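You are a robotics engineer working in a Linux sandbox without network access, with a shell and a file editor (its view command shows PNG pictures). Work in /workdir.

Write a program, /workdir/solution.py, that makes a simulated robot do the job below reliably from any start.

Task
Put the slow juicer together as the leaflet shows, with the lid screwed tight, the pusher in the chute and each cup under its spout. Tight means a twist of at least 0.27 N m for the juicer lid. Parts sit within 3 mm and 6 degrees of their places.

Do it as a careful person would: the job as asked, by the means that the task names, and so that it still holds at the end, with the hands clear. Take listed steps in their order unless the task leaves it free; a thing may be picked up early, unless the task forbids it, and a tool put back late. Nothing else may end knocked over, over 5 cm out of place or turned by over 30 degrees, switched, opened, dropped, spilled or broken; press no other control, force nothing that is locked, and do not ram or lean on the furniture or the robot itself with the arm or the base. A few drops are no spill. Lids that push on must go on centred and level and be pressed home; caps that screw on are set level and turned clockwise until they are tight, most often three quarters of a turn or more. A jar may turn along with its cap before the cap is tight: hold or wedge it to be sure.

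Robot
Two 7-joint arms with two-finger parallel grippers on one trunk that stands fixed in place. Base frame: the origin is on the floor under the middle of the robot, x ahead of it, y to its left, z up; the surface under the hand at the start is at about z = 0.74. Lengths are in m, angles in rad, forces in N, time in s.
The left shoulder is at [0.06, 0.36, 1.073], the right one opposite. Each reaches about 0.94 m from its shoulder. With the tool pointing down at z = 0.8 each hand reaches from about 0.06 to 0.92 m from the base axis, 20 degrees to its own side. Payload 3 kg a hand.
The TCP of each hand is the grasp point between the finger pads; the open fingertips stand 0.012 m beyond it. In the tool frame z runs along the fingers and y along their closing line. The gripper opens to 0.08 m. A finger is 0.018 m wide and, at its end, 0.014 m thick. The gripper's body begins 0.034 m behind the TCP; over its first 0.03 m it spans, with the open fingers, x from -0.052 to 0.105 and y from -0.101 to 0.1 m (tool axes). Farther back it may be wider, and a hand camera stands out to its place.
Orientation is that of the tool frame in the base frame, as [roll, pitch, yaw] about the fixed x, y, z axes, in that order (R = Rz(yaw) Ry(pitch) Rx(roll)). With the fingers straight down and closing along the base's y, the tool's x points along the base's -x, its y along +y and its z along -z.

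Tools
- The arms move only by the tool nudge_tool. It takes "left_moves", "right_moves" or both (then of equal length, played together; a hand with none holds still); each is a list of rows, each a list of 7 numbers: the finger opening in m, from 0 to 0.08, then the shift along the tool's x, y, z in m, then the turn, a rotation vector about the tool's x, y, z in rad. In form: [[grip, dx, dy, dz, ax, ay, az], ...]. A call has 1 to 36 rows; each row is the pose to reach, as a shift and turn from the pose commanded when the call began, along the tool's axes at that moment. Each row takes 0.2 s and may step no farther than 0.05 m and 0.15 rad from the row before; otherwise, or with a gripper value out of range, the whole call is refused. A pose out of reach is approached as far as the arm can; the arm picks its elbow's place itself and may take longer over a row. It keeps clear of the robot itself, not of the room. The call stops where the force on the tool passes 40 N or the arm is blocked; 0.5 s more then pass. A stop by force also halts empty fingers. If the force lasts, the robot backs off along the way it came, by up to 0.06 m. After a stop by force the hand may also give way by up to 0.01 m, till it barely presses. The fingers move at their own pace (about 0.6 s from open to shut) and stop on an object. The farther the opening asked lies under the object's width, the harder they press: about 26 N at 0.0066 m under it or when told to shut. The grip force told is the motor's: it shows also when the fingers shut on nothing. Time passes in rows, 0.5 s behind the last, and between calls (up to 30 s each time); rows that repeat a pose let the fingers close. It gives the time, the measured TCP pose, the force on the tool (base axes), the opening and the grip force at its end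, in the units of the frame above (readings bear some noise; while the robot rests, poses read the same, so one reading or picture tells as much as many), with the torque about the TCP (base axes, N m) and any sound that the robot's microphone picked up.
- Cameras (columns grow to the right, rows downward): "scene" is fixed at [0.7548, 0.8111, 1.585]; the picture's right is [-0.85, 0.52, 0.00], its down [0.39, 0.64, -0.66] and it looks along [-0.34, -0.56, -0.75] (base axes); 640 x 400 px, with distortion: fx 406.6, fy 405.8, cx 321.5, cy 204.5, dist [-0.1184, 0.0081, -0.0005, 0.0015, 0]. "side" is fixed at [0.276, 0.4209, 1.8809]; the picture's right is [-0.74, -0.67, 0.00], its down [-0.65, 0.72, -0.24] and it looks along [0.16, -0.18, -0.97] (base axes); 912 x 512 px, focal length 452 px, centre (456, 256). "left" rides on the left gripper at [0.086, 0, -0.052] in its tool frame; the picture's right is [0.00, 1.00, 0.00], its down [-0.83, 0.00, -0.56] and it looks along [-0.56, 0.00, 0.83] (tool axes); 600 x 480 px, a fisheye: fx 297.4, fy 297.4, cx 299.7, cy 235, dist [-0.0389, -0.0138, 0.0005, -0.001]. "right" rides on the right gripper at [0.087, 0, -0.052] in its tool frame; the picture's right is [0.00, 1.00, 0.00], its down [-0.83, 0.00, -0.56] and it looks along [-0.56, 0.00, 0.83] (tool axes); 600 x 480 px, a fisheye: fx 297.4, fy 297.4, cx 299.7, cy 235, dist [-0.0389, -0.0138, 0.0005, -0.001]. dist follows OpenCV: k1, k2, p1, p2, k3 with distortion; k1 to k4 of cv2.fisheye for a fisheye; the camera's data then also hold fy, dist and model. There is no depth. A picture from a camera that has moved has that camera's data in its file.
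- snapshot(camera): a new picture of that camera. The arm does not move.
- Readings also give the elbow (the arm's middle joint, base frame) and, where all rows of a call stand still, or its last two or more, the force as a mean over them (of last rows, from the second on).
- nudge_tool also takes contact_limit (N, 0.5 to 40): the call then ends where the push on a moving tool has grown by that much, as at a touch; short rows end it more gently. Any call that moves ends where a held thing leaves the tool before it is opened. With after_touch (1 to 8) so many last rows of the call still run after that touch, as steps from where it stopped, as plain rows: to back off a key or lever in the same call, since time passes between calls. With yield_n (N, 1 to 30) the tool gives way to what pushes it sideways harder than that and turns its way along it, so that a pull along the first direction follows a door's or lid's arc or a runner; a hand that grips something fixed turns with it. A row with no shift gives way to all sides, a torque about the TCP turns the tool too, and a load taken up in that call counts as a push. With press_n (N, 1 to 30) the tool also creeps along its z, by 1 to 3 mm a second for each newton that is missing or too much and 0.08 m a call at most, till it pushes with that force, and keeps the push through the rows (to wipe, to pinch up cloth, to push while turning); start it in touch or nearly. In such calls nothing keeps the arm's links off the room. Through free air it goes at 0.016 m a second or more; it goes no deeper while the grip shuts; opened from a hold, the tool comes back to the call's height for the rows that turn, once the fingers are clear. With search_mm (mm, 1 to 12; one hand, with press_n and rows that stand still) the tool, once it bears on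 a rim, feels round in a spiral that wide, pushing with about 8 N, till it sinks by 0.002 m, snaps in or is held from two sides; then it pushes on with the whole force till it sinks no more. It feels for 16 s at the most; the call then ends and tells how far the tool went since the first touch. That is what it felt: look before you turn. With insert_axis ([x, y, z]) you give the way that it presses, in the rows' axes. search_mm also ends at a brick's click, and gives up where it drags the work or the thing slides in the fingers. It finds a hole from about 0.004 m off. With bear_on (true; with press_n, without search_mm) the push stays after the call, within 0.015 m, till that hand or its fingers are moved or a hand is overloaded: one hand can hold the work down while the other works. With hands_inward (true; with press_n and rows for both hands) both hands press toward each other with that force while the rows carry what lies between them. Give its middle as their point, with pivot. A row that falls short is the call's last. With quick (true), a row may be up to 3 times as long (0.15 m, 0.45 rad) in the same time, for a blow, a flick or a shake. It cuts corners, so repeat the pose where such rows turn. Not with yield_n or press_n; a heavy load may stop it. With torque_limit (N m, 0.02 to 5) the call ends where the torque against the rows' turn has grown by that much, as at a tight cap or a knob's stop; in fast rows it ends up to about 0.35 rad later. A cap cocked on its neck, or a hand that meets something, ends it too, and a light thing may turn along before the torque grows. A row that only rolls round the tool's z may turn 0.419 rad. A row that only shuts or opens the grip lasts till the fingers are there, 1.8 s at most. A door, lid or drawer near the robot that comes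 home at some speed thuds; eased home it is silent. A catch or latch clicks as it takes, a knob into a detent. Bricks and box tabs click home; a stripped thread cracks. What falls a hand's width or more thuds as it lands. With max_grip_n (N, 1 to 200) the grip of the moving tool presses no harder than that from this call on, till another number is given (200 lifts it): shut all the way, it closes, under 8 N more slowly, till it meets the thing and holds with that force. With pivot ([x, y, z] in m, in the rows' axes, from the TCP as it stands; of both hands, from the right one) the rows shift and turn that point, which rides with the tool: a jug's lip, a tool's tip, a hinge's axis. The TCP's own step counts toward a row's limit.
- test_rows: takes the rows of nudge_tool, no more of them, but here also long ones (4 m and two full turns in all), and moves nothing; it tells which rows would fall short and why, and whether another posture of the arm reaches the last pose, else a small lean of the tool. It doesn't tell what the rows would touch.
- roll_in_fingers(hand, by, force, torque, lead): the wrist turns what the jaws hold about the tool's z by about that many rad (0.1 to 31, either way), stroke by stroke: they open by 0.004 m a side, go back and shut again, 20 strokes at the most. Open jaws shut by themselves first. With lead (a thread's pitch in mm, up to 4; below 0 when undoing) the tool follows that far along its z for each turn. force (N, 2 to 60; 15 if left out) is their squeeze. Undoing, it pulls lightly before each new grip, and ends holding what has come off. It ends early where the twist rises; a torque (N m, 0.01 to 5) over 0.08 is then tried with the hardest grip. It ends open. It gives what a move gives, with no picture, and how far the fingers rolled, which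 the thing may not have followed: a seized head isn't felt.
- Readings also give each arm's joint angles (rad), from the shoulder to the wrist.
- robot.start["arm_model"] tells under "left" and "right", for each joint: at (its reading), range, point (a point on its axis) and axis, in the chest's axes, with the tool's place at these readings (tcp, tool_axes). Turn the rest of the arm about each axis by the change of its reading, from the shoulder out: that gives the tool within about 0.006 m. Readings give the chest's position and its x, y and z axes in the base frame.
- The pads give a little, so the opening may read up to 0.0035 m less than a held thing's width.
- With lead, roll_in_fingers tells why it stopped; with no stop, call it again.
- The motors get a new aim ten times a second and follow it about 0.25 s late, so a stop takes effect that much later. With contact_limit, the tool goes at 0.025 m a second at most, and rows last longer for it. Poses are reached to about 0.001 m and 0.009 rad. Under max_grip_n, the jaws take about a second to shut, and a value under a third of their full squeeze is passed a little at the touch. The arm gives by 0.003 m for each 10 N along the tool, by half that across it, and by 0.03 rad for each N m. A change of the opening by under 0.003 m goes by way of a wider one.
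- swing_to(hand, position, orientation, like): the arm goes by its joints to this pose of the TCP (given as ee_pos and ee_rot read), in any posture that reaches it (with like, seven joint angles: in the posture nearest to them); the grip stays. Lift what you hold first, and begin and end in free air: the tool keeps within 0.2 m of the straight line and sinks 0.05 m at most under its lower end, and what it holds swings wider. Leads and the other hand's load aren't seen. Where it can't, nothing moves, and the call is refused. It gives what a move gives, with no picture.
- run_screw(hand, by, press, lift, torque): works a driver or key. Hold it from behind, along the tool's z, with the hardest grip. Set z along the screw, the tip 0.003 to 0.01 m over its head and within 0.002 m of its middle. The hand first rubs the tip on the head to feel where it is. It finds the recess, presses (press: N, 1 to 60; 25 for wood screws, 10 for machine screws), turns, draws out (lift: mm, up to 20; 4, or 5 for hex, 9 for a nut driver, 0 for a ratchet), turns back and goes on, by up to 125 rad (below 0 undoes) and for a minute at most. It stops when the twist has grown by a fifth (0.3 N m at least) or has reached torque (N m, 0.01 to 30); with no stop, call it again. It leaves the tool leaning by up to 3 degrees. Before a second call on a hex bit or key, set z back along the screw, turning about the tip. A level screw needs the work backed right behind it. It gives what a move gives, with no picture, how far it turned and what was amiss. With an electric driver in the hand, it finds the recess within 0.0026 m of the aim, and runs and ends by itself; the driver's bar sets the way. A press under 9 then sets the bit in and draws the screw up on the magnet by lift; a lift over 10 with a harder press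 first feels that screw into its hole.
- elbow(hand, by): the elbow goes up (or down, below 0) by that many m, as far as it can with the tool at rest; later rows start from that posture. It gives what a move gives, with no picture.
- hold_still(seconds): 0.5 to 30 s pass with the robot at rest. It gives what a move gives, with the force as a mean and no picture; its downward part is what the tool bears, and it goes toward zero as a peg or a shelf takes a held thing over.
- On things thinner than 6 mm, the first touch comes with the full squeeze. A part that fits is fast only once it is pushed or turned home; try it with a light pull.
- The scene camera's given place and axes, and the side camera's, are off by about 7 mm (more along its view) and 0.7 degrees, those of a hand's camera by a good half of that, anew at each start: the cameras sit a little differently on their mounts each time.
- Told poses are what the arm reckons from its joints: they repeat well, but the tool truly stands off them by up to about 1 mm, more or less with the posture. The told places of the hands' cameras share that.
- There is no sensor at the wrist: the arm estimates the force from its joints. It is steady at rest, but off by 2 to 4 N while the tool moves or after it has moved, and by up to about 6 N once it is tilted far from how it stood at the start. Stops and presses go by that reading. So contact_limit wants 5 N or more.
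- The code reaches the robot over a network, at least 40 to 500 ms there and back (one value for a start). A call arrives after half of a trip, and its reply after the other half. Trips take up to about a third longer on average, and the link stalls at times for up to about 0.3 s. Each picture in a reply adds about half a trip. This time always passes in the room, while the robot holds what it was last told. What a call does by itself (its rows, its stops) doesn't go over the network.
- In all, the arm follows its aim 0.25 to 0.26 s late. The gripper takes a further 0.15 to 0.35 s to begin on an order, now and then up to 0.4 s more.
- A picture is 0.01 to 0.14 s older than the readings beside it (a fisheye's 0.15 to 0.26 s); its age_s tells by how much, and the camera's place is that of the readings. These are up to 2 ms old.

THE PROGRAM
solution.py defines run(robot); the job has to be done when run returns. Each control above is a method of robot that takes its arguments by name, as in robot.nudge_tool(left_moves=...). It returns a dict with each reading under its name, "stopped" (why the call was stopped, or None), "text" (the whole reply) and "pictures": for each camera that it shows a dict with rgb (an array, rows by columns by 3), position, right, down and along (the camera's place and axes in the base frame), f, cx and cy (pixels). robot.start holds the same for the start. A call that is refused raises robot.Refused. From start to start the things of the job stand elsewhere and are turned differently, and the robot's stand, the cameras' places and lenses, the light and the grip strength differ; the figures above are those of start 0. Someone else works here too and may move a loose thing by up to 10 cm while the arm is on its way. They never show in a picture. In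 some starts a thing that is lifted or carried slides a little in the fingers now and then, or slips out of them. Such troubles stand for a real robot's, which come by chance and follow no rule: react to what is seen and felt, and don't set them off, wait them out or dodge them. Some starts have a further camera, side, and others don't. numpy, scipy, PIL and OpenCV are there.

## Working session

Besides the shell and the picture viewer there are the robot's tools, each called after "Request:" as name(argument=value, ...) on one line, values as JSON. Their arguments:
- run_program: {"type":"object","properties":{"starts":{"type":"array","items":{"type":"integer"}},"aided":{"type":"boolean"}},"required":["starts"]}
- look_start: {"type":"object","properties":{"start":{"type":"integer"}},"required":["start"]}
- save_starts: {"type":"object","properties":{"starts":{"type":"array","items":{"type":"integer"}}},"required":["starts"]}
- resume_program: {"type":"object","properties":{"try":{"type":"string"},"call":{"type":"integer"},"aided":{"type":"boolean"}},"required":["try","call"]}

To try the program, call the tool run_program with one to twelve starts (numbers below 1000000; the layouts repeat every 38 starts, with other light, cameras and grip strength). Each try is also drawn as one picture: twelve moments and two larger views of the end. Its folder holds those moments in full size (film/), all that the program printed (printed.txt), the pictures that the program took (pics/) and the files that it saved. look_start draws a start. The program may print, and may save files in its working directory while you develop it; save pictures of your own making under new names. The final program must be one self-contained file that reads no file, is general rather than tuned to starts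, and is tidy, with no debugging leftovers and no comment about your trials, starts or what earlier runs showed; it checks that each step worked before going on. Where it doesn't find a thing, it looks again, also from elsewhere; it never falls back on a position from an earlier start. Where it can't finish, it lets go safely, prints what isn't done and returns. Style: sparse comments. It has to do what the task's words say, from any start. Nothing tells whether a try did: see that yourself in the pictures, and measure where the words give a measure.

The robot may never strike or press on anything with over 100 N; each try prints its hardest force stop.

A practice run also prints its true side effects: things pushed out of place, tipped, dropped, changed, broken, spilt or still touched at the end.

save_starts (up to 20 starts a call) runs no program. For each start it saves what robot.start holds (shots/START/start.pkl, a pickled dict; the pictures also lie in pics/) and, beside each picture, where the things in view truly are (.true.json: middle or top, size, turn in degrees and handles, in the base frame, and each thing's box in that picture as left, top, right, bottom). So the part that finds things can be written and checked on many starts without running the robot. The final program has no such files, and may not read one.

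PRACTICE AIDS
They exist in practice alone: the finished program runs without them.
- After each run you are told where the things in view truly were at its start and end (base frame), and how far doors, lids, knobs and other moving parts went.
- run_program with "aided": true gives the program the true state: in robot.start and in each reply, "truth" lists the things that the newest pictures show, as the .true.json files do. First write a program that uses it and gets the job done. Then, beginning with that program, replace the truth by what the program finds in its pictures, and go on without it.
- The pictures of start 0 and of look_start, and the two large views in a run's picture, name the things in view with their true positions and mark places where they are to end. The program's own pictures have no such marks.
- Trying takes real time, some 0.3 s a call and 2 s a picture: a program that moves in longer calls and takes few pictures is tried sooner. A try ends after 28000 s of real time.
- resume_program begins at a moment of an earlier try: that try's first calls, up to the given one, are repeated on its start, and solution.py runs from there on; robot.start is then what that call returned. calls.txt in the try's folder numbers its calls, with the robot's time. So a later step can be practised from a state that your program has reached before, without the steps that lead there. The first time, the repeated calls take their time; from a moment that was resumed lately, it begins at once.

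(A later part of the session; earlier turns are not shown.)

```bash
cd /workdir && cat src/d_parts.py src/e_arm.py
```

```text
# ---------------------------------------------------------------- parts

class Part:
    """Lengths in mm. The paint (tone, spread) shows at the spot (r, z); rims (r, z) guide the search.

    The seat is (mate, y and z in the base's frame, z at which the part first meets the others).
    A grip is (radius of the pinched wall or 0, TCP height, width, opening); a lying part is taken at its waist (z, width).
    """

    def __init__(self, name, profiles, paint, spot, seat=('', 0, 0, 0), grip=(), rims=(), lugs=(), order=0,
                 waist=None, drop=0, turns=False, **drawing):
        self.name, self.paint, self.order, self.turns = name, np.array(paint), order, turns
        self.round, self.shape = Shape(profiles, **drawing), Shape(profiles, lugs, **drawing)
        self.lugs = Shape(boxes=lugs, clear=True) if lugs else None
        around = np.arange(8) * np.pi / 4
        self.spots = np.c_[spot[0] * np.cos(around), spot[0] * np.sin(around), np.full(8, spot[1])] * MM
        self.rims = np.array(rims) * MM
        self.mate, self.entry, self.drop = seat[0], seat[3] * MM, drop * MM
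        self.seat = frame([0, seat[1] * MM, seat[2] * MM], turn([0, 0, -np.pi / 2]))
        self.grip, self.waist = np.array(grip) * MM, waist and np.array(waist) * MM
        self.pose = None

    def centre(self, pose=None):
        return apply(self.pose if pose is None else pose, self.shape.middle)

    def covers(self, places):
        local = apply(inverse(self.pose), places * [1, 1, 0] + UP * (TABLE + 0.01))
        return (self.shape.distance(local) < 0.012) | (np.linalg.norm((places - self.centre())[..., :2], axis=-1) < self.shape.radius)


CLEAR = [(-0.3, -0.13, -0.2), (0.4, 0.12, 0.14)]
GREY = [(-0.5, -0.15, -0.25), (0.7, 0.12, 0.14)]
DARK = [(-1.5, -0.13, -0.22), (0.5, 0.14, 0.16)]
SURE = 0.42
BOARD_SHAPE = Shape(boxes=[(-150, 150, -130, 130, 0, 11)], pitch=8)
LEAFLET_SHAPE = Shape(boxes=[(0, 330, -215, 215, -120, 3)], pitch=50)


def make_base():
    body = [(0, 6), (60, 6), (54.9, 105.4), (54.9, 113.6), (50.9, 113.6), (50.9, 105.4), (6.4, 105.4), (6.4, 134.4),
            (4.3, 137), (0, 137)]
    base = Part('base', [body], [(-0.52, 0.48, -0.27), (0.6, 0.2, 0.13)], (30, 90))
    base.round = base.shape = Shape([body], [(-63.5, 63.5, -127.6, 127.6, 0, 6)], [(93, 28.8, 7), (-93, 28.8, 7)])
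    return base


def make_parts():
    """The loose parts, in the leaflet's order."""
    cup = [(0, 0), (27, 0), (27.9, 78)]
    posts = [(42, 44.5, -4.7, 4.7, 8, 52), (-44.5, -42, -4.7, 4.7, 8, 52)]
    return [
        Part('juice cup', [cup + [(0, 78)]], CLEAR, (10, 60), ('base', 93, 8, 114), (0, 70, 55, 80), [(27, 0), (27, 78)], clear=True),
        Part('pulp cup', [cup + [(24.7, 78), (24, 4), (0, 4)]], DARK, (8, 70), ('base', -93, 8, 114), (0, 70, 55, 80), [(26.5, 78)]),
        Part('bowl', [[(0, 0), (49.7, 0), (49.7, 52), (0, 52)]], CLEAR, (28, 15), ('base', 0, 105.4, 137), (48.5, 48, 3, 30),
             [(49, 1), (49, 52)], [(49, 83.8, -14.1, 14.1, 1, 15.8), (-83.8, -49, -9.9, 9.9, 0, 14.7)], 1,
             rings=[(0, 7.6, 3.4)], clear=True),
        Part('seal', [[(7.5, 0), (15.8, 0), (15.8, 10), (7.5, 10)]], [(-0.4, 0.37, 0.42), (0.4, 0.12, 0.16)], (11.5, 9),
             ('base', 0, 109.4, 137), (0, 14, 31, 50), drop=5, pitch=1.5),
        Part('cage', [[(41.7, z0), (45.8, z0), (45.8, z1), (41.7, z1)] for z0, z1 in ((0, 8), (52, 62))], GREY, (44, 61),
             ('bowl', 0, 109.4, 158), (43.8, 64, 4, 30), [(44, 6), (44, 61)], posts + [p[2:4] + p[:2] + p[4:] for p in posts], 4),
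        Part('sieve', [[(0, 0), (28.8, 0), (40.2, 61.7), (40.3, 76), (36.8, 76), (25, 3), (0, 3)]], DARK, (15, 68),
             ('cage', 0, 109.4, 172), (38.6, 77, 3.5, 30), [(38.5, 76)]),
        Part('auger', [[(0, 0), (21.1, 0), (27.8, 56.4), (23.9, 62.6), (8.8, 63.6), (8.8, 84), (0, 84)]],
             [(-0.63, 0.23, 0.25), (0.35, 0.1, 0.14)], (10, 35), ('base', 0, 119.4, 186), (0, 79, 17.5, 44), waist=(38, 54), turns=True, pitch=2),
        Part('lid', [[(0, 0), (54.8, 0), (51.1, 43), (22.6, 61), (22.6, 106), (0, 106)]], CLEAR, (35, 35), ('bowl', 0, 151.4, 172),
             (0, 94, 45, 80), [(54, 2), (51, 43), (22, 106)], turns=True, rings=[(0, 19.2, 57.4)], clear=True),
        Part('pusher', [[(0, 0), (17.3, 0), (18.2, 42.2), (23.8, 42.2), (23.8, 45.8), (11.1, 47.3), (11.3, 68), (0, 68)]],
             [(-1.3, -0.14, -0.25), (0.4, 0.1, 0.12)], (8, 30), ('lid', 0, 211.2, 254), (0, 63, 23, 50), waist=(28, 36), pitch=2),
    ]


def likeness(tones, paint):
    return np.exp(-0.5 * (((tones - paint[0]) / paint[1]) ** 2).sum(-1))


def table_grid(centre, half, step=0.0025):
    x, y = (np.arange(c - h, c + h, step) for c, h in zip(centre, half))
    return np.stack(np.meshgrid(x, y, [TABLE], indexing='ij'), -1)[:, :, 0]


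def mean_over(views, grid, measure):
    """Averages a map over the views that see each place; near views count more."""
    total, count = 0.0, 0.2
    for view in views:
        tones, seen = view.sample(view.tone, grid)
        weight = seen * np.minimum(0.16 / ((grid - view.place) ** 2).sum(-1), 1.5) ** 1.5
        total, count = total + weight * measure(tones), count + weight
    return total / count


def rim_map(views, grid, radius):
    """How well a level circle of this radius, centred on each place of the grid, lies on edges."""
    def directions(tones):
        gx, gy = (cv2.Sobel(tones * np.float32([1, 2, 2]), -1, *d) / 8 for d in ((1, 0), (0, 1)))
        return ((gx + 1j * gy) ** 2).sum(-1) / ((gx ** 2 + gy ** 2).sum(-1) + 0.03 ** 2)

    field, step = mean_over(views, grid, directions), grid[0, 1, 1] - grid[0, 0, 1]
    span = np.arange(-int(radius / step) - 3, int(radius / step) + 4) * step
    place = span + 1j * span[:, None]
    kernel = np.exp(-0.5 * ((abs(place) - radius) / 0.0025) ** 2 + 2j * np.angle(place))
    return sum(cv2.filter2D(f(field), -1, f(kernel), borderType=cv2.BORDER_CONSTANT) for f in (np.real, np.imag)) / abs(kernel).sum()


def likely_places(part, views, grid, taken):
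    if len(part.rims):
        heat = np.max([sum(rim_map(views, grid + UP * (z + lift), r) for r, z in part.rims) for lift in (0, BOARD)], 0)
    else:
        heat = mean_over(views, grid + UP * (part.spots[0, 2] + 0.003), lambda tones: likeness(tones, part.paint))
        size = part.shape.radius / 0.005
        heat = cv2.GaussianBlur(heat, (0, 0), size) - 0.7 * cv2.GaussianBlur(heat, (0, 0), 2.5 * size)
    for other in taken:
        heat[other.covers(grid)] = 0
    places = []
    while len(places) < 5 and heat.max() > max([0.02] + [0.4 * h for h, _ in places]):
        place = grid[np.unravel_index(heat.argmax(), heat.shape)]
        places.append((heat.max(), place))
        heat[np.linalg.norm(grid - place, axis=-1) < 0.04] = 0
    return [place for _, place in places]


def nearest_views(views, point, count=4):
    return sorted((v for v in views if v.sees(point)), key=lambda v: np.linalg.norm(v.place - point))[:count]


def merit(part, pose, views):
    points = apply(pose, part.spots)
    shades = [likeness(v.pick(v.tone, v.project(points[v.sees(points)])), part.paint) for v in views]
    paint = np.concatenate(shades + [[0.0]]).mean()
    return support(part.round, pose, views) * min(1.0, 0.4 + 2 * paint)


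def attitudes(part, place, tilt, count):
    height = np.cos(tilt) * part.shape.height / 2 + np.sin(tilt) * part.shape.radius * 0.8 + 0.004
    for a in np.arange(count) * 2 * np.pi / count:
        yield frame(place + UP * height, turn([tilt * np.cos(a), tilt * np.sin(a), 0])) @ frame(-part.shape.middle)


def best_fit(part, starts, views):
    poses = [fit(part.round, pose, views, (7, 6, 5, 4, 3, 2)) for pose in starts]
    pose = fit(part.round, max(poses, key=lambda pose: merit(part, pose, views)), views, (3, 2, 1.5, 1, 1))
    return merit(part, pose, views), pose


def settled(part, pose, views):
    """Refines a pose; a part that leans less than a board's edge would make it lean is stood flat."""
    pose = fit(part.shape, pose, views, (3, 2, 1.5, 1, 1))
    foot = TABLE + BOARD * (pose[2, 3] > TABLE + BOARD / 2)
    if tilt_of(pose) > 0.3 * BOARD / part.shape.radius or abs(pose[2, 3] - foot) > 0.004:
        return pose
    pose = frame([*part.centre(pose)[:2], foot], turn([0, 0, yaw_of(pose)]))
    return fit(part.shape, pose, views, (2, 1.5, 1, 1), (0.01, 0.01, 0.0003, 1e-4, 1e-4, 0.1))


def with_yaw(part, pose, views):
    turned = [pose @ spin(a) for a in np.arange(0, 2 * np.pi / part.order, 0.04)] if part.order else [pose]
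    return max(turned, key=lambda pose: support(part.lugs, pose, views)) if part.order else pose


def search(part, views, grid, taken):
    """The part's pose on this stretch of the table, or None."""
    best = (SURE, None, None)
    for place in likely_places(part, views, grid, taken):
        near = nearest_views(views, place + part.shape.middle)
        score, pose = best_fit(part, attitudes(part, place, 0.0, 1), near)
        if score < 0.6:
            starts = [pose, *attitudes(part, place, np.arcsin(min(0.55, 0.009 / part.shape.radius)), 6)]
            if part.name in ('auger', 'pusher'):
                starts += attitudes(part, place, 1.45, 10)
            score, pose = best_fit(part, starts, near)
        if score > best[0] and not any(other.covers(part.centre(pose)) for other in taken):
            best = (score, pose, near)
        if best[0] > 0.55:
            break
    _, pose, near = best
    return None if pose is None else settled(part, with_yaw(part, pose, near), near)


def find_sheet(views, centre, inside, outside, shade):
    """Places a large flat thing near the centre: the shade is high at the inside points and low at the outside ones."""
    points, shades = np.vstack([inside, outside]), [np.float32(shade(view.tone)) for view in views]
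    best = frame(centre)
    for reach, steps, twist in ((0.12, 13, 0.4), (0.02, 9, 0.06)):
        shifts = np.linspace(-reach, reach, steps)
        poses = [nudged(best, np.array([x, y, 0, 0, 0, a])) for x in shifts for y in shifts for a in shifts * twist / reach]
        spots = np.array([apply(pose, points) for pose in poses])
        values, seen = np.array([view.sample(image, spots) for view, image in zip(views, shades)]).swapaxes(0, 1)
        means = (values * seen).sum(0) / (seen.sum(0) + 0.1)
        scores = means[:, :len(inside)].mean(1) - means[:, len(inside):].mean(1)
        best = poses[scores.argmax()]
    return best if scores.max() > 0.25 else None


def border(x, y):
    t = np.linspace(-1, 1, 9)[:, None]
    return np.vstack([t * [x, 0, 0] + [0, s * y, 0] for s in (-1, 1)] + [t * [0, y, 0] + [s * x, 0, 0] for s in (-1, 1)])


def find_board(views, centre):
    inside, outside = (np.vstack([border(0.15 + d, 0.13 + d) for d in ds]) for ds in ((-0.006, -0.02), (0.006, 0.02)))
    pose = find_sheet(views, centre, inside + UP * BOARD, outside, lambda tone: np.clip(-2 * tone[..., 0], 0, 1))
    return None if pose is None else fit(BOARD_SHAPE, pose, views, freedom=(0.01, 0.01, 1e-4, 1e-4, 1e-4, 0.05))


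def find_leaflet(views, centre):
    slope = frame(R=turn([0, -0.94, 0]))
    inside, outside = (np.vstack([border(0.1 + d, 0.21 + d)[:27] for d in ds]) + [0.1, 0, 0] for ds in ((-0.006, -0.02), (0.008, 0.02)))
    inside, outside = apply(slope, inside), apply(slope, outside)
    outside[:, 2] = np.maximum(outside[:, 2], 0)
    pose = find_sheet(views, centre, inside, outside, lambda tone: np.clip(-3 * (tone[..., 1] + tone[..., 2]), 0, 1))
    return None if pose is None else pose @ slope


# ---------------------------------------------------------------- arms

class Trouble(Exception):
    """A step did not go as planned."""


def box_skin(box, pitch=16):
    lines = [np.linspace(a, b, int((b - a) / pitch) + 2) for a, b in np.reshape(box, (3, 2))]
    points = np.stack(np.meshgrid(*lines), -1).reshape(-1, 3)
    return points[((points == box[::2]) | (points == box[1::2])).any(1)] * MM


HAND = np.vstack([box_skin(box) for box in ((-19, 19, -104, 104, -50, -34), (-30, 30, -104, 104, -100, -50),
                                            (-52, -30, -16, 16, -80, -46), (30, 110, -15, 15, -80, -50))])


def finger_points(opening):
    return np.vstack([box_corners(box) for box in finger_boxes(opening)])


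def gap_between(A, B):
    return np.linalg.norm(A[:3, 3] - B[:3, 3]), np.linalg.norm(turn_of(A[:3, :3].T @ B[:3, :3]))


def eased(rows):
    """Shares of a way that takes this many rows at full speed, with a soft start and end."""
    k = np.arange(1, int(np.ceil(rows + 1.6)) + 1)
    steps = np.minimum(1, np.minimum(k, k[::-1]) / 2.5)
    return np.cumsum(steps) / steps.sum()


def line(A, B, step=0.04):
    distance, angle = gap_between(A, B)
    if distance < 1e-4 and angle < 1e-3:
        return []
    return [between(A, B, t) for t in eased(max(distance / step, angle / 0.12))]


class Arm:
    def __init__(self, robot, side):
        self.robot, self.side, self.sign = robot, side, 1 if side == 'left' else -1
        start, model = robot.start, robot.start['arm_model'][side]
        self.chest = frame(start['chest position'], np.array(start['chest axes']).T)
        self.zero, self.limits, self.points, self.axes = (np.array(model[k]) for k in ('at', 'range', 'point', 'axis'))
        self.tip = frame(model['tcp'], np.array(model['tool_axes']).T)
        self.shoulder = apply(self.chest, self.points[0])
        self.mount, self.grip, self.parked, self.solved = np.eye(4), 0.08, False, {}
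        self.load = self.held = None
        self.read(start)

    def read(self, reply):
        value = lambda name: np.array(reply[f'{self.side}_{name}'])
        self.pose = frame(value('ee_pos'), Rotation.from_euler('xyz', value('ee_rot')).as_matrix())
        self.width, self.torque, self.joints = float(value('gripper_width')), value('ft_torque'), value('joint angles')
        return reply

    def chain(self, joints):
        T, points, axes = self.chest, [], []
        for point, axis, angle in zip(self.points, self.axes, joints - self.zero):
            points.append(apply(T, point))
            axes.append(T[:3, :3] @ axis)
            R = turn(unit(axis) * angle)
            T = T @ frame(point - R @ point, R)
        return T @ self.tip, np.array(points), np.array(axes)

    def posture(self, pose):
        """Joint angles for the pose with the elbow up, whatever their limits; None where it is out of reach."""
        key = np.round(pose[:3], 4).tobytes()
        if key not in self.solved:
            wrist = along(pose, -0.2)[:3, 3] - self.shoulder
            heading = np.arctan2(wrist[1], wrist[0])
            joints = np.array([-self.sign * heading, 0.2, 0, 1.8, 0, 1.3, self.sign * (yaw_of(pose @ frame(R=DOWN)) - heading)])
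            self.solved[key] = None
            for _ in range(14):
                T, points, axes = self.chain(joints)
                error = np.r_[pose[:3, 3] - T[:3, 3], turn_of(pose[:3, :3] @ T[:3, :3].T)]
                if np.abs(error).max() < 3e-4:
                    joints[6] = self.limits[6].mean() + wrap(joints[6] - self.limits[6].mean())
                    self.solved[key] = joints
                    break
                J = np.vstack([np.cross(axes, T[:3, 3] - points).T, axes.T]) * [1, 1, 0, 1, 1, 1, 1]
                step = J.T @ np.linalg.solve(J @ J.T + 1e-5 * np.eye(6), error)
                joints = joints + step / max(1, np.abs(step).max() / 0.6)
        return self.solved[key]

    def reaches(self, pose):
        joints = self.posture(pose)
        return joints is not None and joints[3] > 0.75 and np.abs(joints[4]) < 1.7 and (
            np.minimum(joints - self.limits[:, 0], self.limits[:, 1] - joints).min() > 0.18)

    def clockwise_room(self, joints):
        return joints[6] - self.limits[6, 0] if self.sign > 0 else self.limits[6, 1] - joints[6]

    def bulk(self, pose):
        """Centres and radii of balls round the hand's body, the wrist and the forearm."""
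        points = self.chain(self.posture(pose))[1]
        links = [along(pose, -0.14)[:3, 3], along(pose, -0.23)[:3, 3], *np.linspace(points[4], points[3], 5)]
        return np.vstack([apply(pose, HAND), links]), np.r_[np.full(len(HAND), 0.004), np.full(len(links), 0.068)]

    def tips(self):
        """Points of the fingers and of what they hold, in the tool frame."""
        if self.load is None:
            return finger_points(self.grip)
        return np.vstack([finger_points(self.width), apply(self.held, self.load.shape.creases[::3, :3])])

    def over(self, pose, height):
        """The pose lifted till nothing hangs below the height, and drawn in where the arm is too short for that."""
        lowest = apply(pose, np.vstack([HAND, self.tips()]))[:, 2].min()
        lifted = raised(pose, max(0.0, TABLE + height - lowest))
        inward = unit((self.shoulder - lifted[:3, 3]) * [1, 1, 0])
        for distance in np.arange(0, 0.15, 0.01):
            joints = self.posture(frame(lifted[:3, 3] + inward * distance, pose[:3, :3]))
            if joints is not None and joints[3] > 0.72:
                return frame(lifted[:3, 3] + inward * distance, pose[:3, :3])
        return None

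    def sweep(self, A, B):
        """A straight way on which the hand turns the way round that its last joint allows."""
        first, last = self.posture(A), self.posture(B)
        turns = [frame(R=self.chain(first + t * (last - first))[0][:3, :3]) for t in np.linspace(0, 1, 9)]
        angle = 8 * max(gap_between(*pair)[1] for pair in zip(turns, turns[1:]))
        shares = eased(max(gap_between(A, B)[0] / 0.04, angle / 0.13))[:-1]
        return [frame(between(A, B, t)[:3, 3], self.chain(first + t * (last - first))[0][:3, :3]) for t in shares] + [B]

    def play(self, poses, **feel):
        """Runs through the poses, one a row. A call that feels returns why it stopped; for others a stop is trouble."""
        self.parked = False
        while poses:
            rows = []
            for pose in poses[:36]:
                step = inverse(self.pose) @ pose
                rows.append([self.grip, *step[:3, 3].tolist(), *turn_of(step[:3, :3]).tolist()])
                if np.linalg.norm(rows[-1][4:]) > 2.9:
                    break
            try:
                stopped = self.read(self.robot.nudge_tool(**{self.side + '_moves': rows}, **feel))['stopped']
            except self.robot.Refused as refusal:
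                raise Trouble(f'a move was refused: {refusal}')
            if self.load is not None and self.width < 0.0012:
                raise Trouble(f'the {self.load.name} slipped out of the fingers')
            if stopped and feel:
                return stopped
            distance, angle = gap_between(self.pose, poses[len(rows) - 1])
            if stopped or not feel and (distance > 0.008 or angle > 0.04):
                raise Trouble(f'the {self.side} arm was held up: {stopped or "out of reach"}')
            poses = poses[len(rows):]
        return None

    def move(self, goal, step=0.04, **feel):
        return self.play(line(self.pose, goal, step), **feel)

    def fingers(self, opening):
        self.grip = float(min(opening, 0.08))
        self.play([self.pose] * 2)

    def look(self):
        picture = self.read(self.robot.snapshot(camera=self.side))['pictures'][self.side]
        return View(picture, self.pose, self.width, self.mount)
```

```bash
cd /workdir && cat src/f_plan.py src/g_job.py
```

```text
# ---------------------------------------------------------------- planning

Thing = namedtuple('Thing', 'shape pose')
Pick = namedtuple('Pick', 'cost arm grip opening width')
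Plan = namedtuple('Plan', 'cost pick goal seats')
AREA = (0.33, 0.66)
HEADROOM = 1.38
QUARTERS = np.arange(20) * np.pi / 10


class Bench:
    """What stands where, and which grips and ways that leaves."""

    def __init__(self, arms):
        self.arms, self.base, self.parts = arms, make_base(), make_parts()
        self.boards, self.leaflets, self.seated = [], [], []

    def known(self, but=None):
        return [part for part in [self.base] + self.parts if part.pose is not None and part is not but]

    def gaps(self, points, radii, things):
        return [(thing.shape.distance(apply(inverse(thing.pose), points)) - radii).min() for thing in things
                if np.linalg.norm(points - thing.pose[:3, 3], axis=1).min() < 0.35]

    def room_gaps(self, points, radii):
        gaps = [(points[:, 2] - radii).min() - TABLE]
        if self.base.pose is not None:
            x, y, _ = (points - self.base.pose[:3, 3]).T
            gaps += [AREA[1] + 0.04 - (np.abs(y) + radii).max(), (np.maximum(0.2 - x, HEADROOM - points[:, 2]) - radii).min()]
        return gaps + self.gaps(points, radii, self.boards + self.leaflets)

    def risk(self, arm, pose, tips, part=None, nested=False):
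        """Grows as the hand nears other things; infinite where it touches one or the arm does not reach."""
        if not arm.reaches(pose):
            return np.inf
        (body, radii), tips = arm.bulk(pose), apply(pose, tips)
        others = self.known(part)
        gaps = self.room_gaps(body, radii) + self.gaps(body, radii, others) + self.room_gaps(tips, 0.0)
        gaps += self.gaps(tips, 0.002, [other for other in others if not (nested and other in self.seated)])
        return np.inf if min(gaps) < 0 else np.exp(-np.array(gaps) / 0.01).sum()

    def visit_cost(self, arm, pose, opening, part, nested=False):
        """The cost of bringing the hand down to the pose and taking it away again."""
        cost, tips = 0.0, finger_points(opening)
        for stop in (pose, along(pose, -0.05), raised(pose, 0.04)):
            cost += self.risk(arm, stop, tips, part, nested)
            if cost == np.inf:
                return cost
        joints = arm.posture(pose)
        return cost + 0.03 * (joints[6] - arm.limits[6].mean()) ** 2 + 2 * max(0, 1.1 - joints[3]) + 0.3 * abs(joints[4])

    def grips(self, part, pose):
        """Tool poses in the part's frame, each with its cost, opening and width."""
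        wall, height, width, opening = part.grip
        if tilt_of(pose) < 1.1:
            for lean in (0, 0.18, -0.18, 0.36, -0.36):
                for R in (pointing(yaw, lean) for yaw in QUARTERS):
                    for side in (-1, 1) if wall else (0,):
                        place = UP * (height + 0.008 * abs(lean)) + R[:, 1] * wall * side
                        yield 6 * abs(lean), frame(place, R), opening, width
        elif part.waist is not None:
            skyward = np.arctan2(pose[2, 1], pose[2, 0])
            for lean in np.arange(0.45, 1.9, 0.12):
                for R in (pointing(skyward, -lean), pointing(skyward + np.pi, lean)):
                    yield abs(lean - 0.75), frame(UP * part.waist[0], R), min(0.08, part.waist[1] + 0.03), part.waist[1]

    def picks(self, part, pose):
        found = []
        for arm in self.arms:
            beyond = arm.sign * (self.base.pose[1, 3] - pose[1, 3])
            for cost, grip, opening, width in self.grips(part, pose) if beyond < 0.25 else ():
                body = apply(grip, HAND)
                if part.shape.distance(body).min() > 0.006:
                    cost += self.visit_cost(arm, pose @ grip, opening, part) + 2 * beyond
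                    found.append(Pick(cost, arm, grip, opening, width))
        return sorted((pick for pick in found if pick.cost < np.inf), key=lambda pick: pick.cost)

    def seat_of(self, part):
        return self.base.pose @ part.seat

    def seat_cost(self, part, pick, tool):
        if part.turns and tilt_of(tool) < np.pi - 0.13:
            return np.inf
        cost = self.visit_cost(pick.arm, raised(tool, part.drop), pick.width + 0.007, part, nested=True)
        cost += self.risk(pick.arm, raised(tool, part.entry - part.seat[2, 3] + 0.03), np.zeros((1, 3)), part)
        if part.name == 'lid' and cost < np.inf:
            cost += 0.5 * max(0, 5.3 - pick.arm.clockwise_room(pick.arm.posture(tool)))
        return cost

    def cheapest(self, part, picks, goals, seats):
        best, costs = Plan(np.inf, None, None, seats), {}
        for pick in picks:
            for goal in goals if pick.cost < best.cost else ():
                tool = goal @ pick.grip
                key = pick.arm.side, (np.round(tool, 3) + 0.0).tobytes()
                if key not in costs:
                    costs[key] = (self.seat_cost(part, pick, tool) if seats else
                                  self.visit_cost(pick.arm, tool, pick.opening, part))
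                if pick.cost + costs[key] < best.cost:
                    best = Plan(pick.cost + costs[key], pick, goal, seats)
        return best if best.pick else None

    def free_spots(self, part, room):
        """Level places to put a part down for a fresh grip, the roomiest and nearest first."""
        home = self.base.pose[:3, 3] - [0.1, 0, 0]
        spots = table_grid(home[:2] + [0.06, 0], (0.13, 0.42), 0.02).reshape(-1, 3)
        for board in self.boards:
            outside = (np.abs(apply(inverse(board.pose), spots))[:, :2] - [0.15, 0.13]).max(1)
            spots = (spots + UP * BOARD * (outside < 0)[:, None])[np.abs(outside) > room + 0.012]
        gaps = np.min([other.shape.distance(apply(inverse(other.pose), spots + UP * z))
                       for other in self.known(part) + self.leaflets for z in (0.003, 0.05)], 0) - room
        costs = np.linalg.norm(spots - home, axis=1) + 0.5 * np.linalg.norm(spots - part.centre(), axis=1) - 5 * np.minimum(gaps, 0.09)
        chosen = []
        for k in np.argsort(costs):
            if gaps[k] > 0.025 and all(np.linalg.norm(spots[k] - other) > 0.07 for other in chosen):
                chosen.append(spots[k])
        return chosen[:8]

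    def stopovers(self, part, pose):
        """Sets of poses on the table: upright, and for a lying part also lying another way round."""
        for spot in self.free_spots(part, part.shape.radius if part.order != 1 else 0.085):
            yield [frame(spot) @ spin(yaw) for yaw in QUARTERS]
        if tilt_of(pose) > 1.1:
            lying = frame(R=pose[:3, :3]) @ frame(-part.shape.middle)
            lying = raised(lying, -apply(lying, part.shape.creases[:, :3])[:, 2].min())
            for spot in self.free_spots(part, part.shape.height / 2)[:4]:
                for heading in np.pi + np.array([0, 0.8, -0.8, 1.6, -1.6]):
                    yield [frame(spot) @ spin(heading - np.arctan2(pose[1, 2], pose[0, 2])) @ lying]

    def plan(self, part, pose, picks=None, stops=2, seats=True):
        """The next move for a part: onto its seat, or else to a place from which the seat can be reached."""
        picks = self.picks(part, pose) if picks is None else picks
        if not picks:
            return None
        if seats and tilt_of(pose) < 1.1:
            yaws = np.arange(part.order) * 2 * np.pi / part.order if part.order else QUARTERS
            plan = self.cheapest(part, picks, [self.seat_of(part) @ spin(yaw) for yaw in yaws], True)
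            if plan:
                return plan
        for goals in self.stopovers(part, pose) if stops else ():
            lies = tilt_of(goals[0]) > 1.1
            plan = self.cheapest(part, picks[:30], goals, False) if stops > lies else None
            if plan and self.plan(part, plan.goal, stops=int(lies)):
                return plan
        return None


# ---------------------------------------------------------------- the job

SIGHT = np.array([-0.562, 0, 0.827])
CAMERA = np.array([0.0865, 0, -0.052])
SEARCH_ORDER = ('sieve', 'cage', 'lid', 'pulp cup', 'bowl', 'juice cup', 'auger', 'seal', 'pusher')
DITHER = np.array([[0, 0, 0], [0, 0, 0], [1, 0, 0], [-1, 0, 0], [0, 1, 0], [0, -1, 0]]) * 0.0012


class Job(Bench):
    def __init__(self, robot):
        super().__init__([Arm(robot, 'left'), Arm(robot, 'right')])
        self.named = {part.name: part for part in [self.base] + self.parts}

    # ------------------------------------------------------------ moving about

    def travel(self, arm, goal):
        """Up, across and down to the goal."""
        other = self.arms[arm.sign > 0]
        if not other.parked and other.load is None:
            self.park(other)
        self.cross(arm, goal)

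    def cross(self, arm, goal):
        ways, tips = [], arm.tips()
        for height in np.arange(0.14, 0.34, 0.02):
            start, end = arm.over(arm.pose, height), arm.over(goal, height)
            if start is None or end is None:
                continue
            way, gaps = arm.sweep(start, end), [0.1]
            for pose in way[::2]:
                points = apply(pose, np.vstack([HAND, tips]))
                gaps += self.gaps(points, 0.0, self.known(arm.load) + self.leaflets)
            ways.append((min(gaps), line(arm.pose, start) + way + line(end, goal)))
            if min(gaps) > 0.022:
                break
        if not ways:
            raise Trouble('no way was found for the hand')
        arm.play(max(ways, key=lambda way: way[0])[1])

    def park(self, arm):
        y = 0.0 if self.base.pose is None else self.base.pose[1, 3]
        self.cross(arm, frame([0.33, y + 0.48 * arm.sign, 1.08], DOWN))
        arm.parked = True

    def look_at(self, arm, point, distance, yaw, pitch=0.0):
        """A picture of the point, from as near to the wanted side as there is room for."""
        tips = finger_points(0.08)
        offers = [(abs(turned) + 2 * abs(tipped) + 8 * back, pointing(yaw + turned, pitch + tipped), distance + back)
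                  for turned in (0, 0.4, -0.4, 0.8, -0.8, 1.4, -1.4) for tipped in (0, 0.25, -0.25, 0.5) for back in (0, 0.04, 0.08, 0.14)]
        for _, R, away in sorted(offers, key=lambda offer: offer[0]):
            pose = frame(point - R @ (SIGHT * away + CAMERA), R)
            if apply(pose, tips)[:, 2].min() > TABLE + 0.135 and self.risk(arm, pose, tips) < 0.15:
                arm.grip = 0.08
                self.travel(arm, pose)
                return arm.look()
        raise Trouble('there is no room to look')

    def nearer_arm(self, point):
        return min(self.arms, key=lambda arm: np.linalg.norm(arm.shoulder - point))

    # ------------------------------------------------------------ finding things

    def find_base(self):
        base, grid = self.base, table_grid((0.56, 0.0), (0.3, 0.45), 0.004)
        for arm, y in zip(self.arms * 2, (0.05, -0.05, 0.25, -0.25)):
            views = [self.look_at(arm, np.array([0.56, y, TABLE]), 0.45, -0.4 * arm.sign)]
            for place in likely_places(base, views, grid, []):
                poses = [fit(base.shape, frame(place + [x, 0, 0]) @ spin(yaw), views, (8, 7, 6, 5, 4, 3, 3, 2, 2, 1.5, 1),
                             (0.04, 0.04, 0.005, 0.01, 0.01, 0.3)) for yaw in (0, -0.4, 0.4) for x in (0, 0.02, -0.02)]
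                pose = max(poses, key=lambda pose: support(base.shape, pose, views))
                if support(base.shape, pose, views) > 0.4:
                    base.pose = frame([*pose[:2, 3], TABLE]) @ spin(yaw_of(pose))
                    return
        raise Trouble('the base was not found')

    def overview(self, arm, ahead=0.0):
        centre = self.base.pose[:3, 3]
        return [self.look_at(arm, centre + [ahead - 0.03, arm.sign * y, 0], 0.36, 0.0, ahead - 0.25) for y in (0.44, 0.28, 0.12)]

    def get_bearings(self):
        """Finds the base, sets each hand camera right by it, and maps the table."""
        self.find_base()
        base, views = self.base, []
        for arm in self.arms:
            wide, top = self.overview(arm), base.pose[:3, 3] + UP * 0.09
            for turned in (0.0, 0.3, -0.3):
                close = [self.look_at(arm, top, distance, arm.sign * (turned - yaw))
                         for yaw, distance in ((-0.5, 0.27), (0.3, 0.21), (1.0, 0.27), (1.7, 0.21))]
                pose, arm.mount = calibrate(base.shape, base.pose, wide[1:] + close)
                if support(base.shape, pose, close) > 0.5:
                    break
            else:
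                raise Trouble(f'the {arm.side} camera could not be set right')
            base.pose = frame([*pose[:2, 3], TABLE]) @ spin(yaw_of(pose))
            wide[0].mount(arm.mount)
            views += wide + close
        centre, wide = base.pose[:3, 3], views[:3] + views[7:10]
        boards = [find_board(wide, centre + [0, y, 0]) for y in (0.3, -0.3)]
        self.boards = [Thing(BOARD_SHAPE, pose) for pose in boards if pose is not None]
        self.leaflets = [Thing(LEAFLET_SHAPE, pose) for pose in [find_leaflet(wide, centre + [0.2, 0, 0])] if pose is not None]
        self.find_missing(views)

    def find_missing(self, views):
        grid = table_grid(self.base.pose[:2, 3] + [0.04, 0], AREA)
        for part in (self.named[name] for name in SEARCH_ORDER):
            if part.pose is None:
                part.pose = search(part, views, grid, self.known())

    def refresh(self, part, views):
        """Follows a loose part that may have been moved; True where it was found."""
        pose = settled(part, with_yaw(part, fit(part.round, part.pose, views), views), views)
        if min(merit(part, pose, [view]) for view in views[-2:]) < 0.33 or merit(part, pose, views) < SURE:
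            pose = search(part, views, table_grid(part.centre()[:2], (0.15, 0.15)), self.known(part))
        if pose is not None:
            part.pose = pose
        return pose is not None

    def inspect(self, part):
        """Close pictures of a loose part from two sides; its pose is brought up to date from them."""
        for ahead in (0.0, 0.12, -0.08, None):
            for _ in range(3 if part.pose is not None else 0):
                centre = part.centre()
                arm = self.nearer_arm(centre)
                heading = np.arctan2(*(centre - arm.shoulder)[1::-1])
                views = [self.look_at(arm, centre, 0.21, heading + turned) for turned in (-0.6, 0.6)]
                if not self.refresh(part, views):
                    break
                if np.linalg.norm(part.centre() - centre) < 0.03:
                    self.check_neighbours(part, views)
                    return views
            part.pose = None
            if ahead is not None:
                self.find_missing([view for arm in self.arms for view in self.overview(arm, ahead)])
        raise Trouble(f'the {part.name} was not found')

    def check_neighbours(self, part, views):
        for other in self.parts:
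            if other is not part and other not in self.seated and other.pose is not None:
                seen = [view for view in views if view.sees(other.centre())]
                if seen and np.linalg.norm(other.centre() - part.centre()) < 0.26 and merit(other, other.pose, seen) < 0.3:
                    self.refresh(other, views)

    # ------------------------------------------------------------ taking and putting

    def take(self, part):
        views = self.inspect(part)
        plan = self.plan(part, part.pose)
        if plan is None:
            raise Trouble(f'no grip on the {part.name} was found')
        _, arm, grip, opening, width = plan.pick
        arm.grip = float(opening)
        self.travel(arm, along(part.pose @ grip, -0.05 - 0.3 * abs(grip[2, 3] - part.grip[1])))
        view = arm.look()
        pose = settled(part, part.pose, views + [view])
        if support(part.shape, pose, [view]) < 0.33 or gap_between(pose, part.pose)[0] > 0.006:
            raise Trouble(f'the {part.name} has moved')
        part.pose = pose
        arm.move(along(pose @ grip, -0.035))
        arm.move(pose @ grip, contact_limit=10)
        if gap_between(arm.pose, pose @ grip)[0] > 0.003:
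            raise Trouble(f'the fingers met something on their way to the {part.name}')
        arm.fingers(0.0)
        if not 0.5 * width < arm.width < width + 0.008:
            raise Trouble(f'the fingers missed the {part.name}')
        arm.load, arm.held = part, inverse(grip)
        arm.move(raised(arm.pose, 0.03), 0.015)
        return plan

    def gauge(self, arm):
        """Measures how the load lies in the fingers."""
        part, view = arm.load, arm.look()
        spreads, freedom = (10, 8, 6, 4, 3, 2, 1.5, 1, 1), (0.004, 0.001, 0.004, 0.02, 0.15, 0.08)
        starts = [arm.held]
        for _ in range(2):
            poses = [fit(part.shape, arm.pose @ start, [view], spreads, freedom, arm.pose[:3, :3]) for start in starts]
            pose = max(poses, key=lambda pose: support(part.shape, pose, [view]))
            if support(part.shape, pose, [view]) > 0.5:
                break
            starts = [frame([0, 0, z], turn([0, a, 0])) @ arm.held for z in (0, 0.006, -0.004) for a in (0, 0.15, -0.15, 0.35, -0.35)]
        if support(part.shape, pose, [view]) < 0.3:
            raise Trouble(f'the {part.name} does not show in the fingers')
        arm.held = inverse(arm.pose) @ pose
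        view.cover(part.shape, pose)
        return view

    def tool_for(self, arm, goal):
        """The tool pose that puts the load at the goal; a round load may keep its turn."""
        if arm.load.order == 1 or tilt_of(goal) > 1.1:
            return goal @ inverse(arm.held)
        yaw = yaw_of(inverse(goal) @ arm.pose @ arm.held)
        return goal @ spin(yaw - (wrap(yaw, 2 * np.pi / arm.load.order) if arm.load.order else 0)) @ inverse(arm.held)

    def carry(self, plan):
        """Takes the load to its goal and lets go; True where that was its seat and it went in."""
        arm = plan.pick.arm
        part = arm.load
        for _ in range(3):
            clear = part.entry - part.seat[2, 3] if plan.seats else 0.0
            self.travel(arm, raised(plan.goal @ inverse(arm.held), clear + 0.03))
            view = self.gauge(arm)
            pick = plan.pick._replace(grip=inverse(arm.held))
            slid = gap_between(pick.grip, plan.pick.grip)
            if slid[0] < 0.005 and slid[1] < 0.08:
                if not plan.seats:
                    return self.put_down(arm, plan.goal, pick.opening)
                if self.insert(arm, view):
                    return True
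                plan = self.plan(part, plan.goal, [pick._replace(grip=inverse(arm.held))], seats=False)
            else:
                plan = self.plan(part, part.pose, [pick])
            if plan is None:
                break
        raise Trouble(f'the {part.name} lies badly in the fingers')

    def let_go(self, arm, opening):
        arm.load.pose, arm.load = arm.pose @ arm.held, None
        arm.fingers(opening)

    def put_down(self, arm, goal, opening):
        tool = self.tool_for(arm, goal)
        arm.move(raised(tool, 0.012))
        arm.move(raised(tool, -0.004), 0.002, contact_limit=6)
        self.let_go(arm, opening)
        arm.move(along(arm.pose, -0.05), 0.015)
        return False

    def insert(self, arm, view):
        part = arm.load
        for dither in DITHER:
            for _ in range(4):
                tool = self.tool_for(arm, self.target(part, view))
                hover = raised(tool, part.entry - part.seat[2, 3] + 0.005)
                distance, angle = gap_between(hover @ arm.held, arm.pose @ arm.held)
                if distance < 0.0007 and angle < 0.012:
                    break
                arm.move(hover, 0.015)
                view = self.gauge(arm)
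            tool = nudged(tool, np.r_[dither, 0, 0, 0])
            if dither.any():
                arm.move(nudged(hover, np.r_[dither, 0, 0, 0]))
            if self.press_home(arm, tool):
                self.let_go(arm, arm.width + 0.007)
                arm.move(raised(arm.pose, 0.06), 0.015)
                return self.sits(arm, part)
            arm.move(raised(arm.pose, hover[2, 3] - arm.pose[2, 3] + 0.004), 0.015)
            view = self.gauge(arm)
        return False

    def target(self, part, view):
        """The seat, centred on the part that it mates with as this picture shows it."""
        mate, seat = self.named[part.mate], self.seat_of(part)
        mate.pose = fit(mate.shape, mate.pose, [view], (3, 2, 1.5, 1, 1), (0.001, 0.001, 1e-4, 1e-4, 1e-4, 0.002))
        if mate is self.base:
            return self.seat_of(part)
        return frame([*along(mate.pose, mate.shape.height)[:2, 3], seat[2, 3]], seat[:3, :3])

    def press_home(self, arm, tool):
        part = arm.load
        proud = lambda: arm.pose[2, 3] - tool[2, 3]
        arm.move(raised(tool, part.drop or -0.003), 0.004, contact_limit=8)
        if part.name == 'auger' and 0.003 < proud() < 0.02:
            self.find_key(arm, tool)
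        if proud() > part.drop + 0.0025:
            return False
        return part.name != 'lid' or self.screw(arm)

    def twist(self, arm, angle, step, **feel):
        """Turns the load about its own axis."""
        axis = frame((arm.pose @ arm.held)[:3, 3])
        count = int(np.ceil(abs(angle) / step))
        return arm.play([axis @ spin(angle * k / count) @ inverse(axis) @ arm.pose for k in range(1, count + 1)], **feel)

    def find_key(self, arm, tool):
        """Turns the auger under a light push till its socket drops over the shaft."""
        start, way = arm.pose[2, 3], -1 if arm.clockwise_room(arm.joints) > 2.8 else 1
        for _ in range(12):
            self.twist(arm, 0.12 * way, 0.04, press_n=6)
            if arm.pose[2, 3] < start - 0.002:
                arm.move(raised(arm.pose, tool[2, 3] - arm.pose[2, 3] - 0.003), 0.004, contact_limit=8)
                return

    def screw(self, arm):
        """Turns the lid clockwise till it is tight."""
        firm = 0
        for _ in range(30):
            room = arm.clockwise_room(arm.joints) - 0.12
            if room < 0.12:
                self.grip_afresh(arm)
                continue
            if firm:
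                stopped = self.twist(arm, -0.09, 0.03, press_n=5)
            else:
                stopped = self.twist(arm, -min(room, 2.0), 0.06, press_n=5, torque_limit=0.45)
            firm = firm + 1 if arm.torque[2] > 0.3 or stopped else 0
            if arm.torque[2] > 0.62 or firm > 3:
                return True
        return False

    def grip_afresh(self, arm):
        part, arm.load = arm.load, None
        arm.fingers(0.08)
        self.twist(arm, 2.5, 0.13)
        arm.fingers(0.0)
        arm.load = part

    def sits(self, arm, part):
        """Checks by a picture that the part stayed on its seat."""
        view = arm.look()
        seat = frame([*part.pose[:2, 3], self.seat_of(part)[2, 3]]) @ spin(yaw_of(part.pose))
        part.pose = fit(part.shape, seat, [view], (3, 2, 1.5, 1, 1), (0.002, 0.002, 0.001, 0.01, 0.01, 0.03))
        self.seated.append(part)
        return True

    # ------------------------------------------------------------ the whole

    def recover(self):
        """Leaves the hands empty and clear of the work."""
        for arm in self.arms:
            if arm.load is not None and arm.width > 0.0012:
                part = arm.load
                pick = Pick(0.0, arm, inverse(arm.held), min(0.08, arm.width + 0.025), arm.width)
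                arm.move(raised(arm.pose, 0.02))
                plan = self.plan(part, part.pose, [pick], seats=False)
                if plan:
                    self.travel(arm, raised(plan.goal @ pick.grip, 0.03))
                    self.put_down(arm, plan.goal, pick.opening)
            elif not arm.parked:
                if arm.load is not None:
                    self.let_go(arm, 0.02)
                arm.fingers(max(arm.grip, arm.width + 0.01))
                if arm.pose[2, 3] < TABLE + 0.15:
                    arm.move(along(arm.pose, -0.04), 0.015)

    def assemble(self, part):
        for _ in range(8):
            try:
                self.recover()
                if self.carry(self.take(part)):
                    return
            except Trouble as trouble:
                print(f'{part.name}: {trouble}')
        raise Trouble(f'the {part.name} could not be put in its place')


def run(robot):
    job = Job(robot)
    try:
        job.get_bearings()
        for part in job.parts:
            job.assemble(part)
    except Trouble as trouble:
        print(f'Stopped: {trouble}. Not done:', ', '.join(part.name for part in job.parts if part not in job.seated))
    for step in (job.recover, *(lambda arm=arm: job.park(arm) for arm in job.arms)):
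        try:
            step()
        except Trouble as trouble:
            print(f'While clearing the hands: {trouble}')
```

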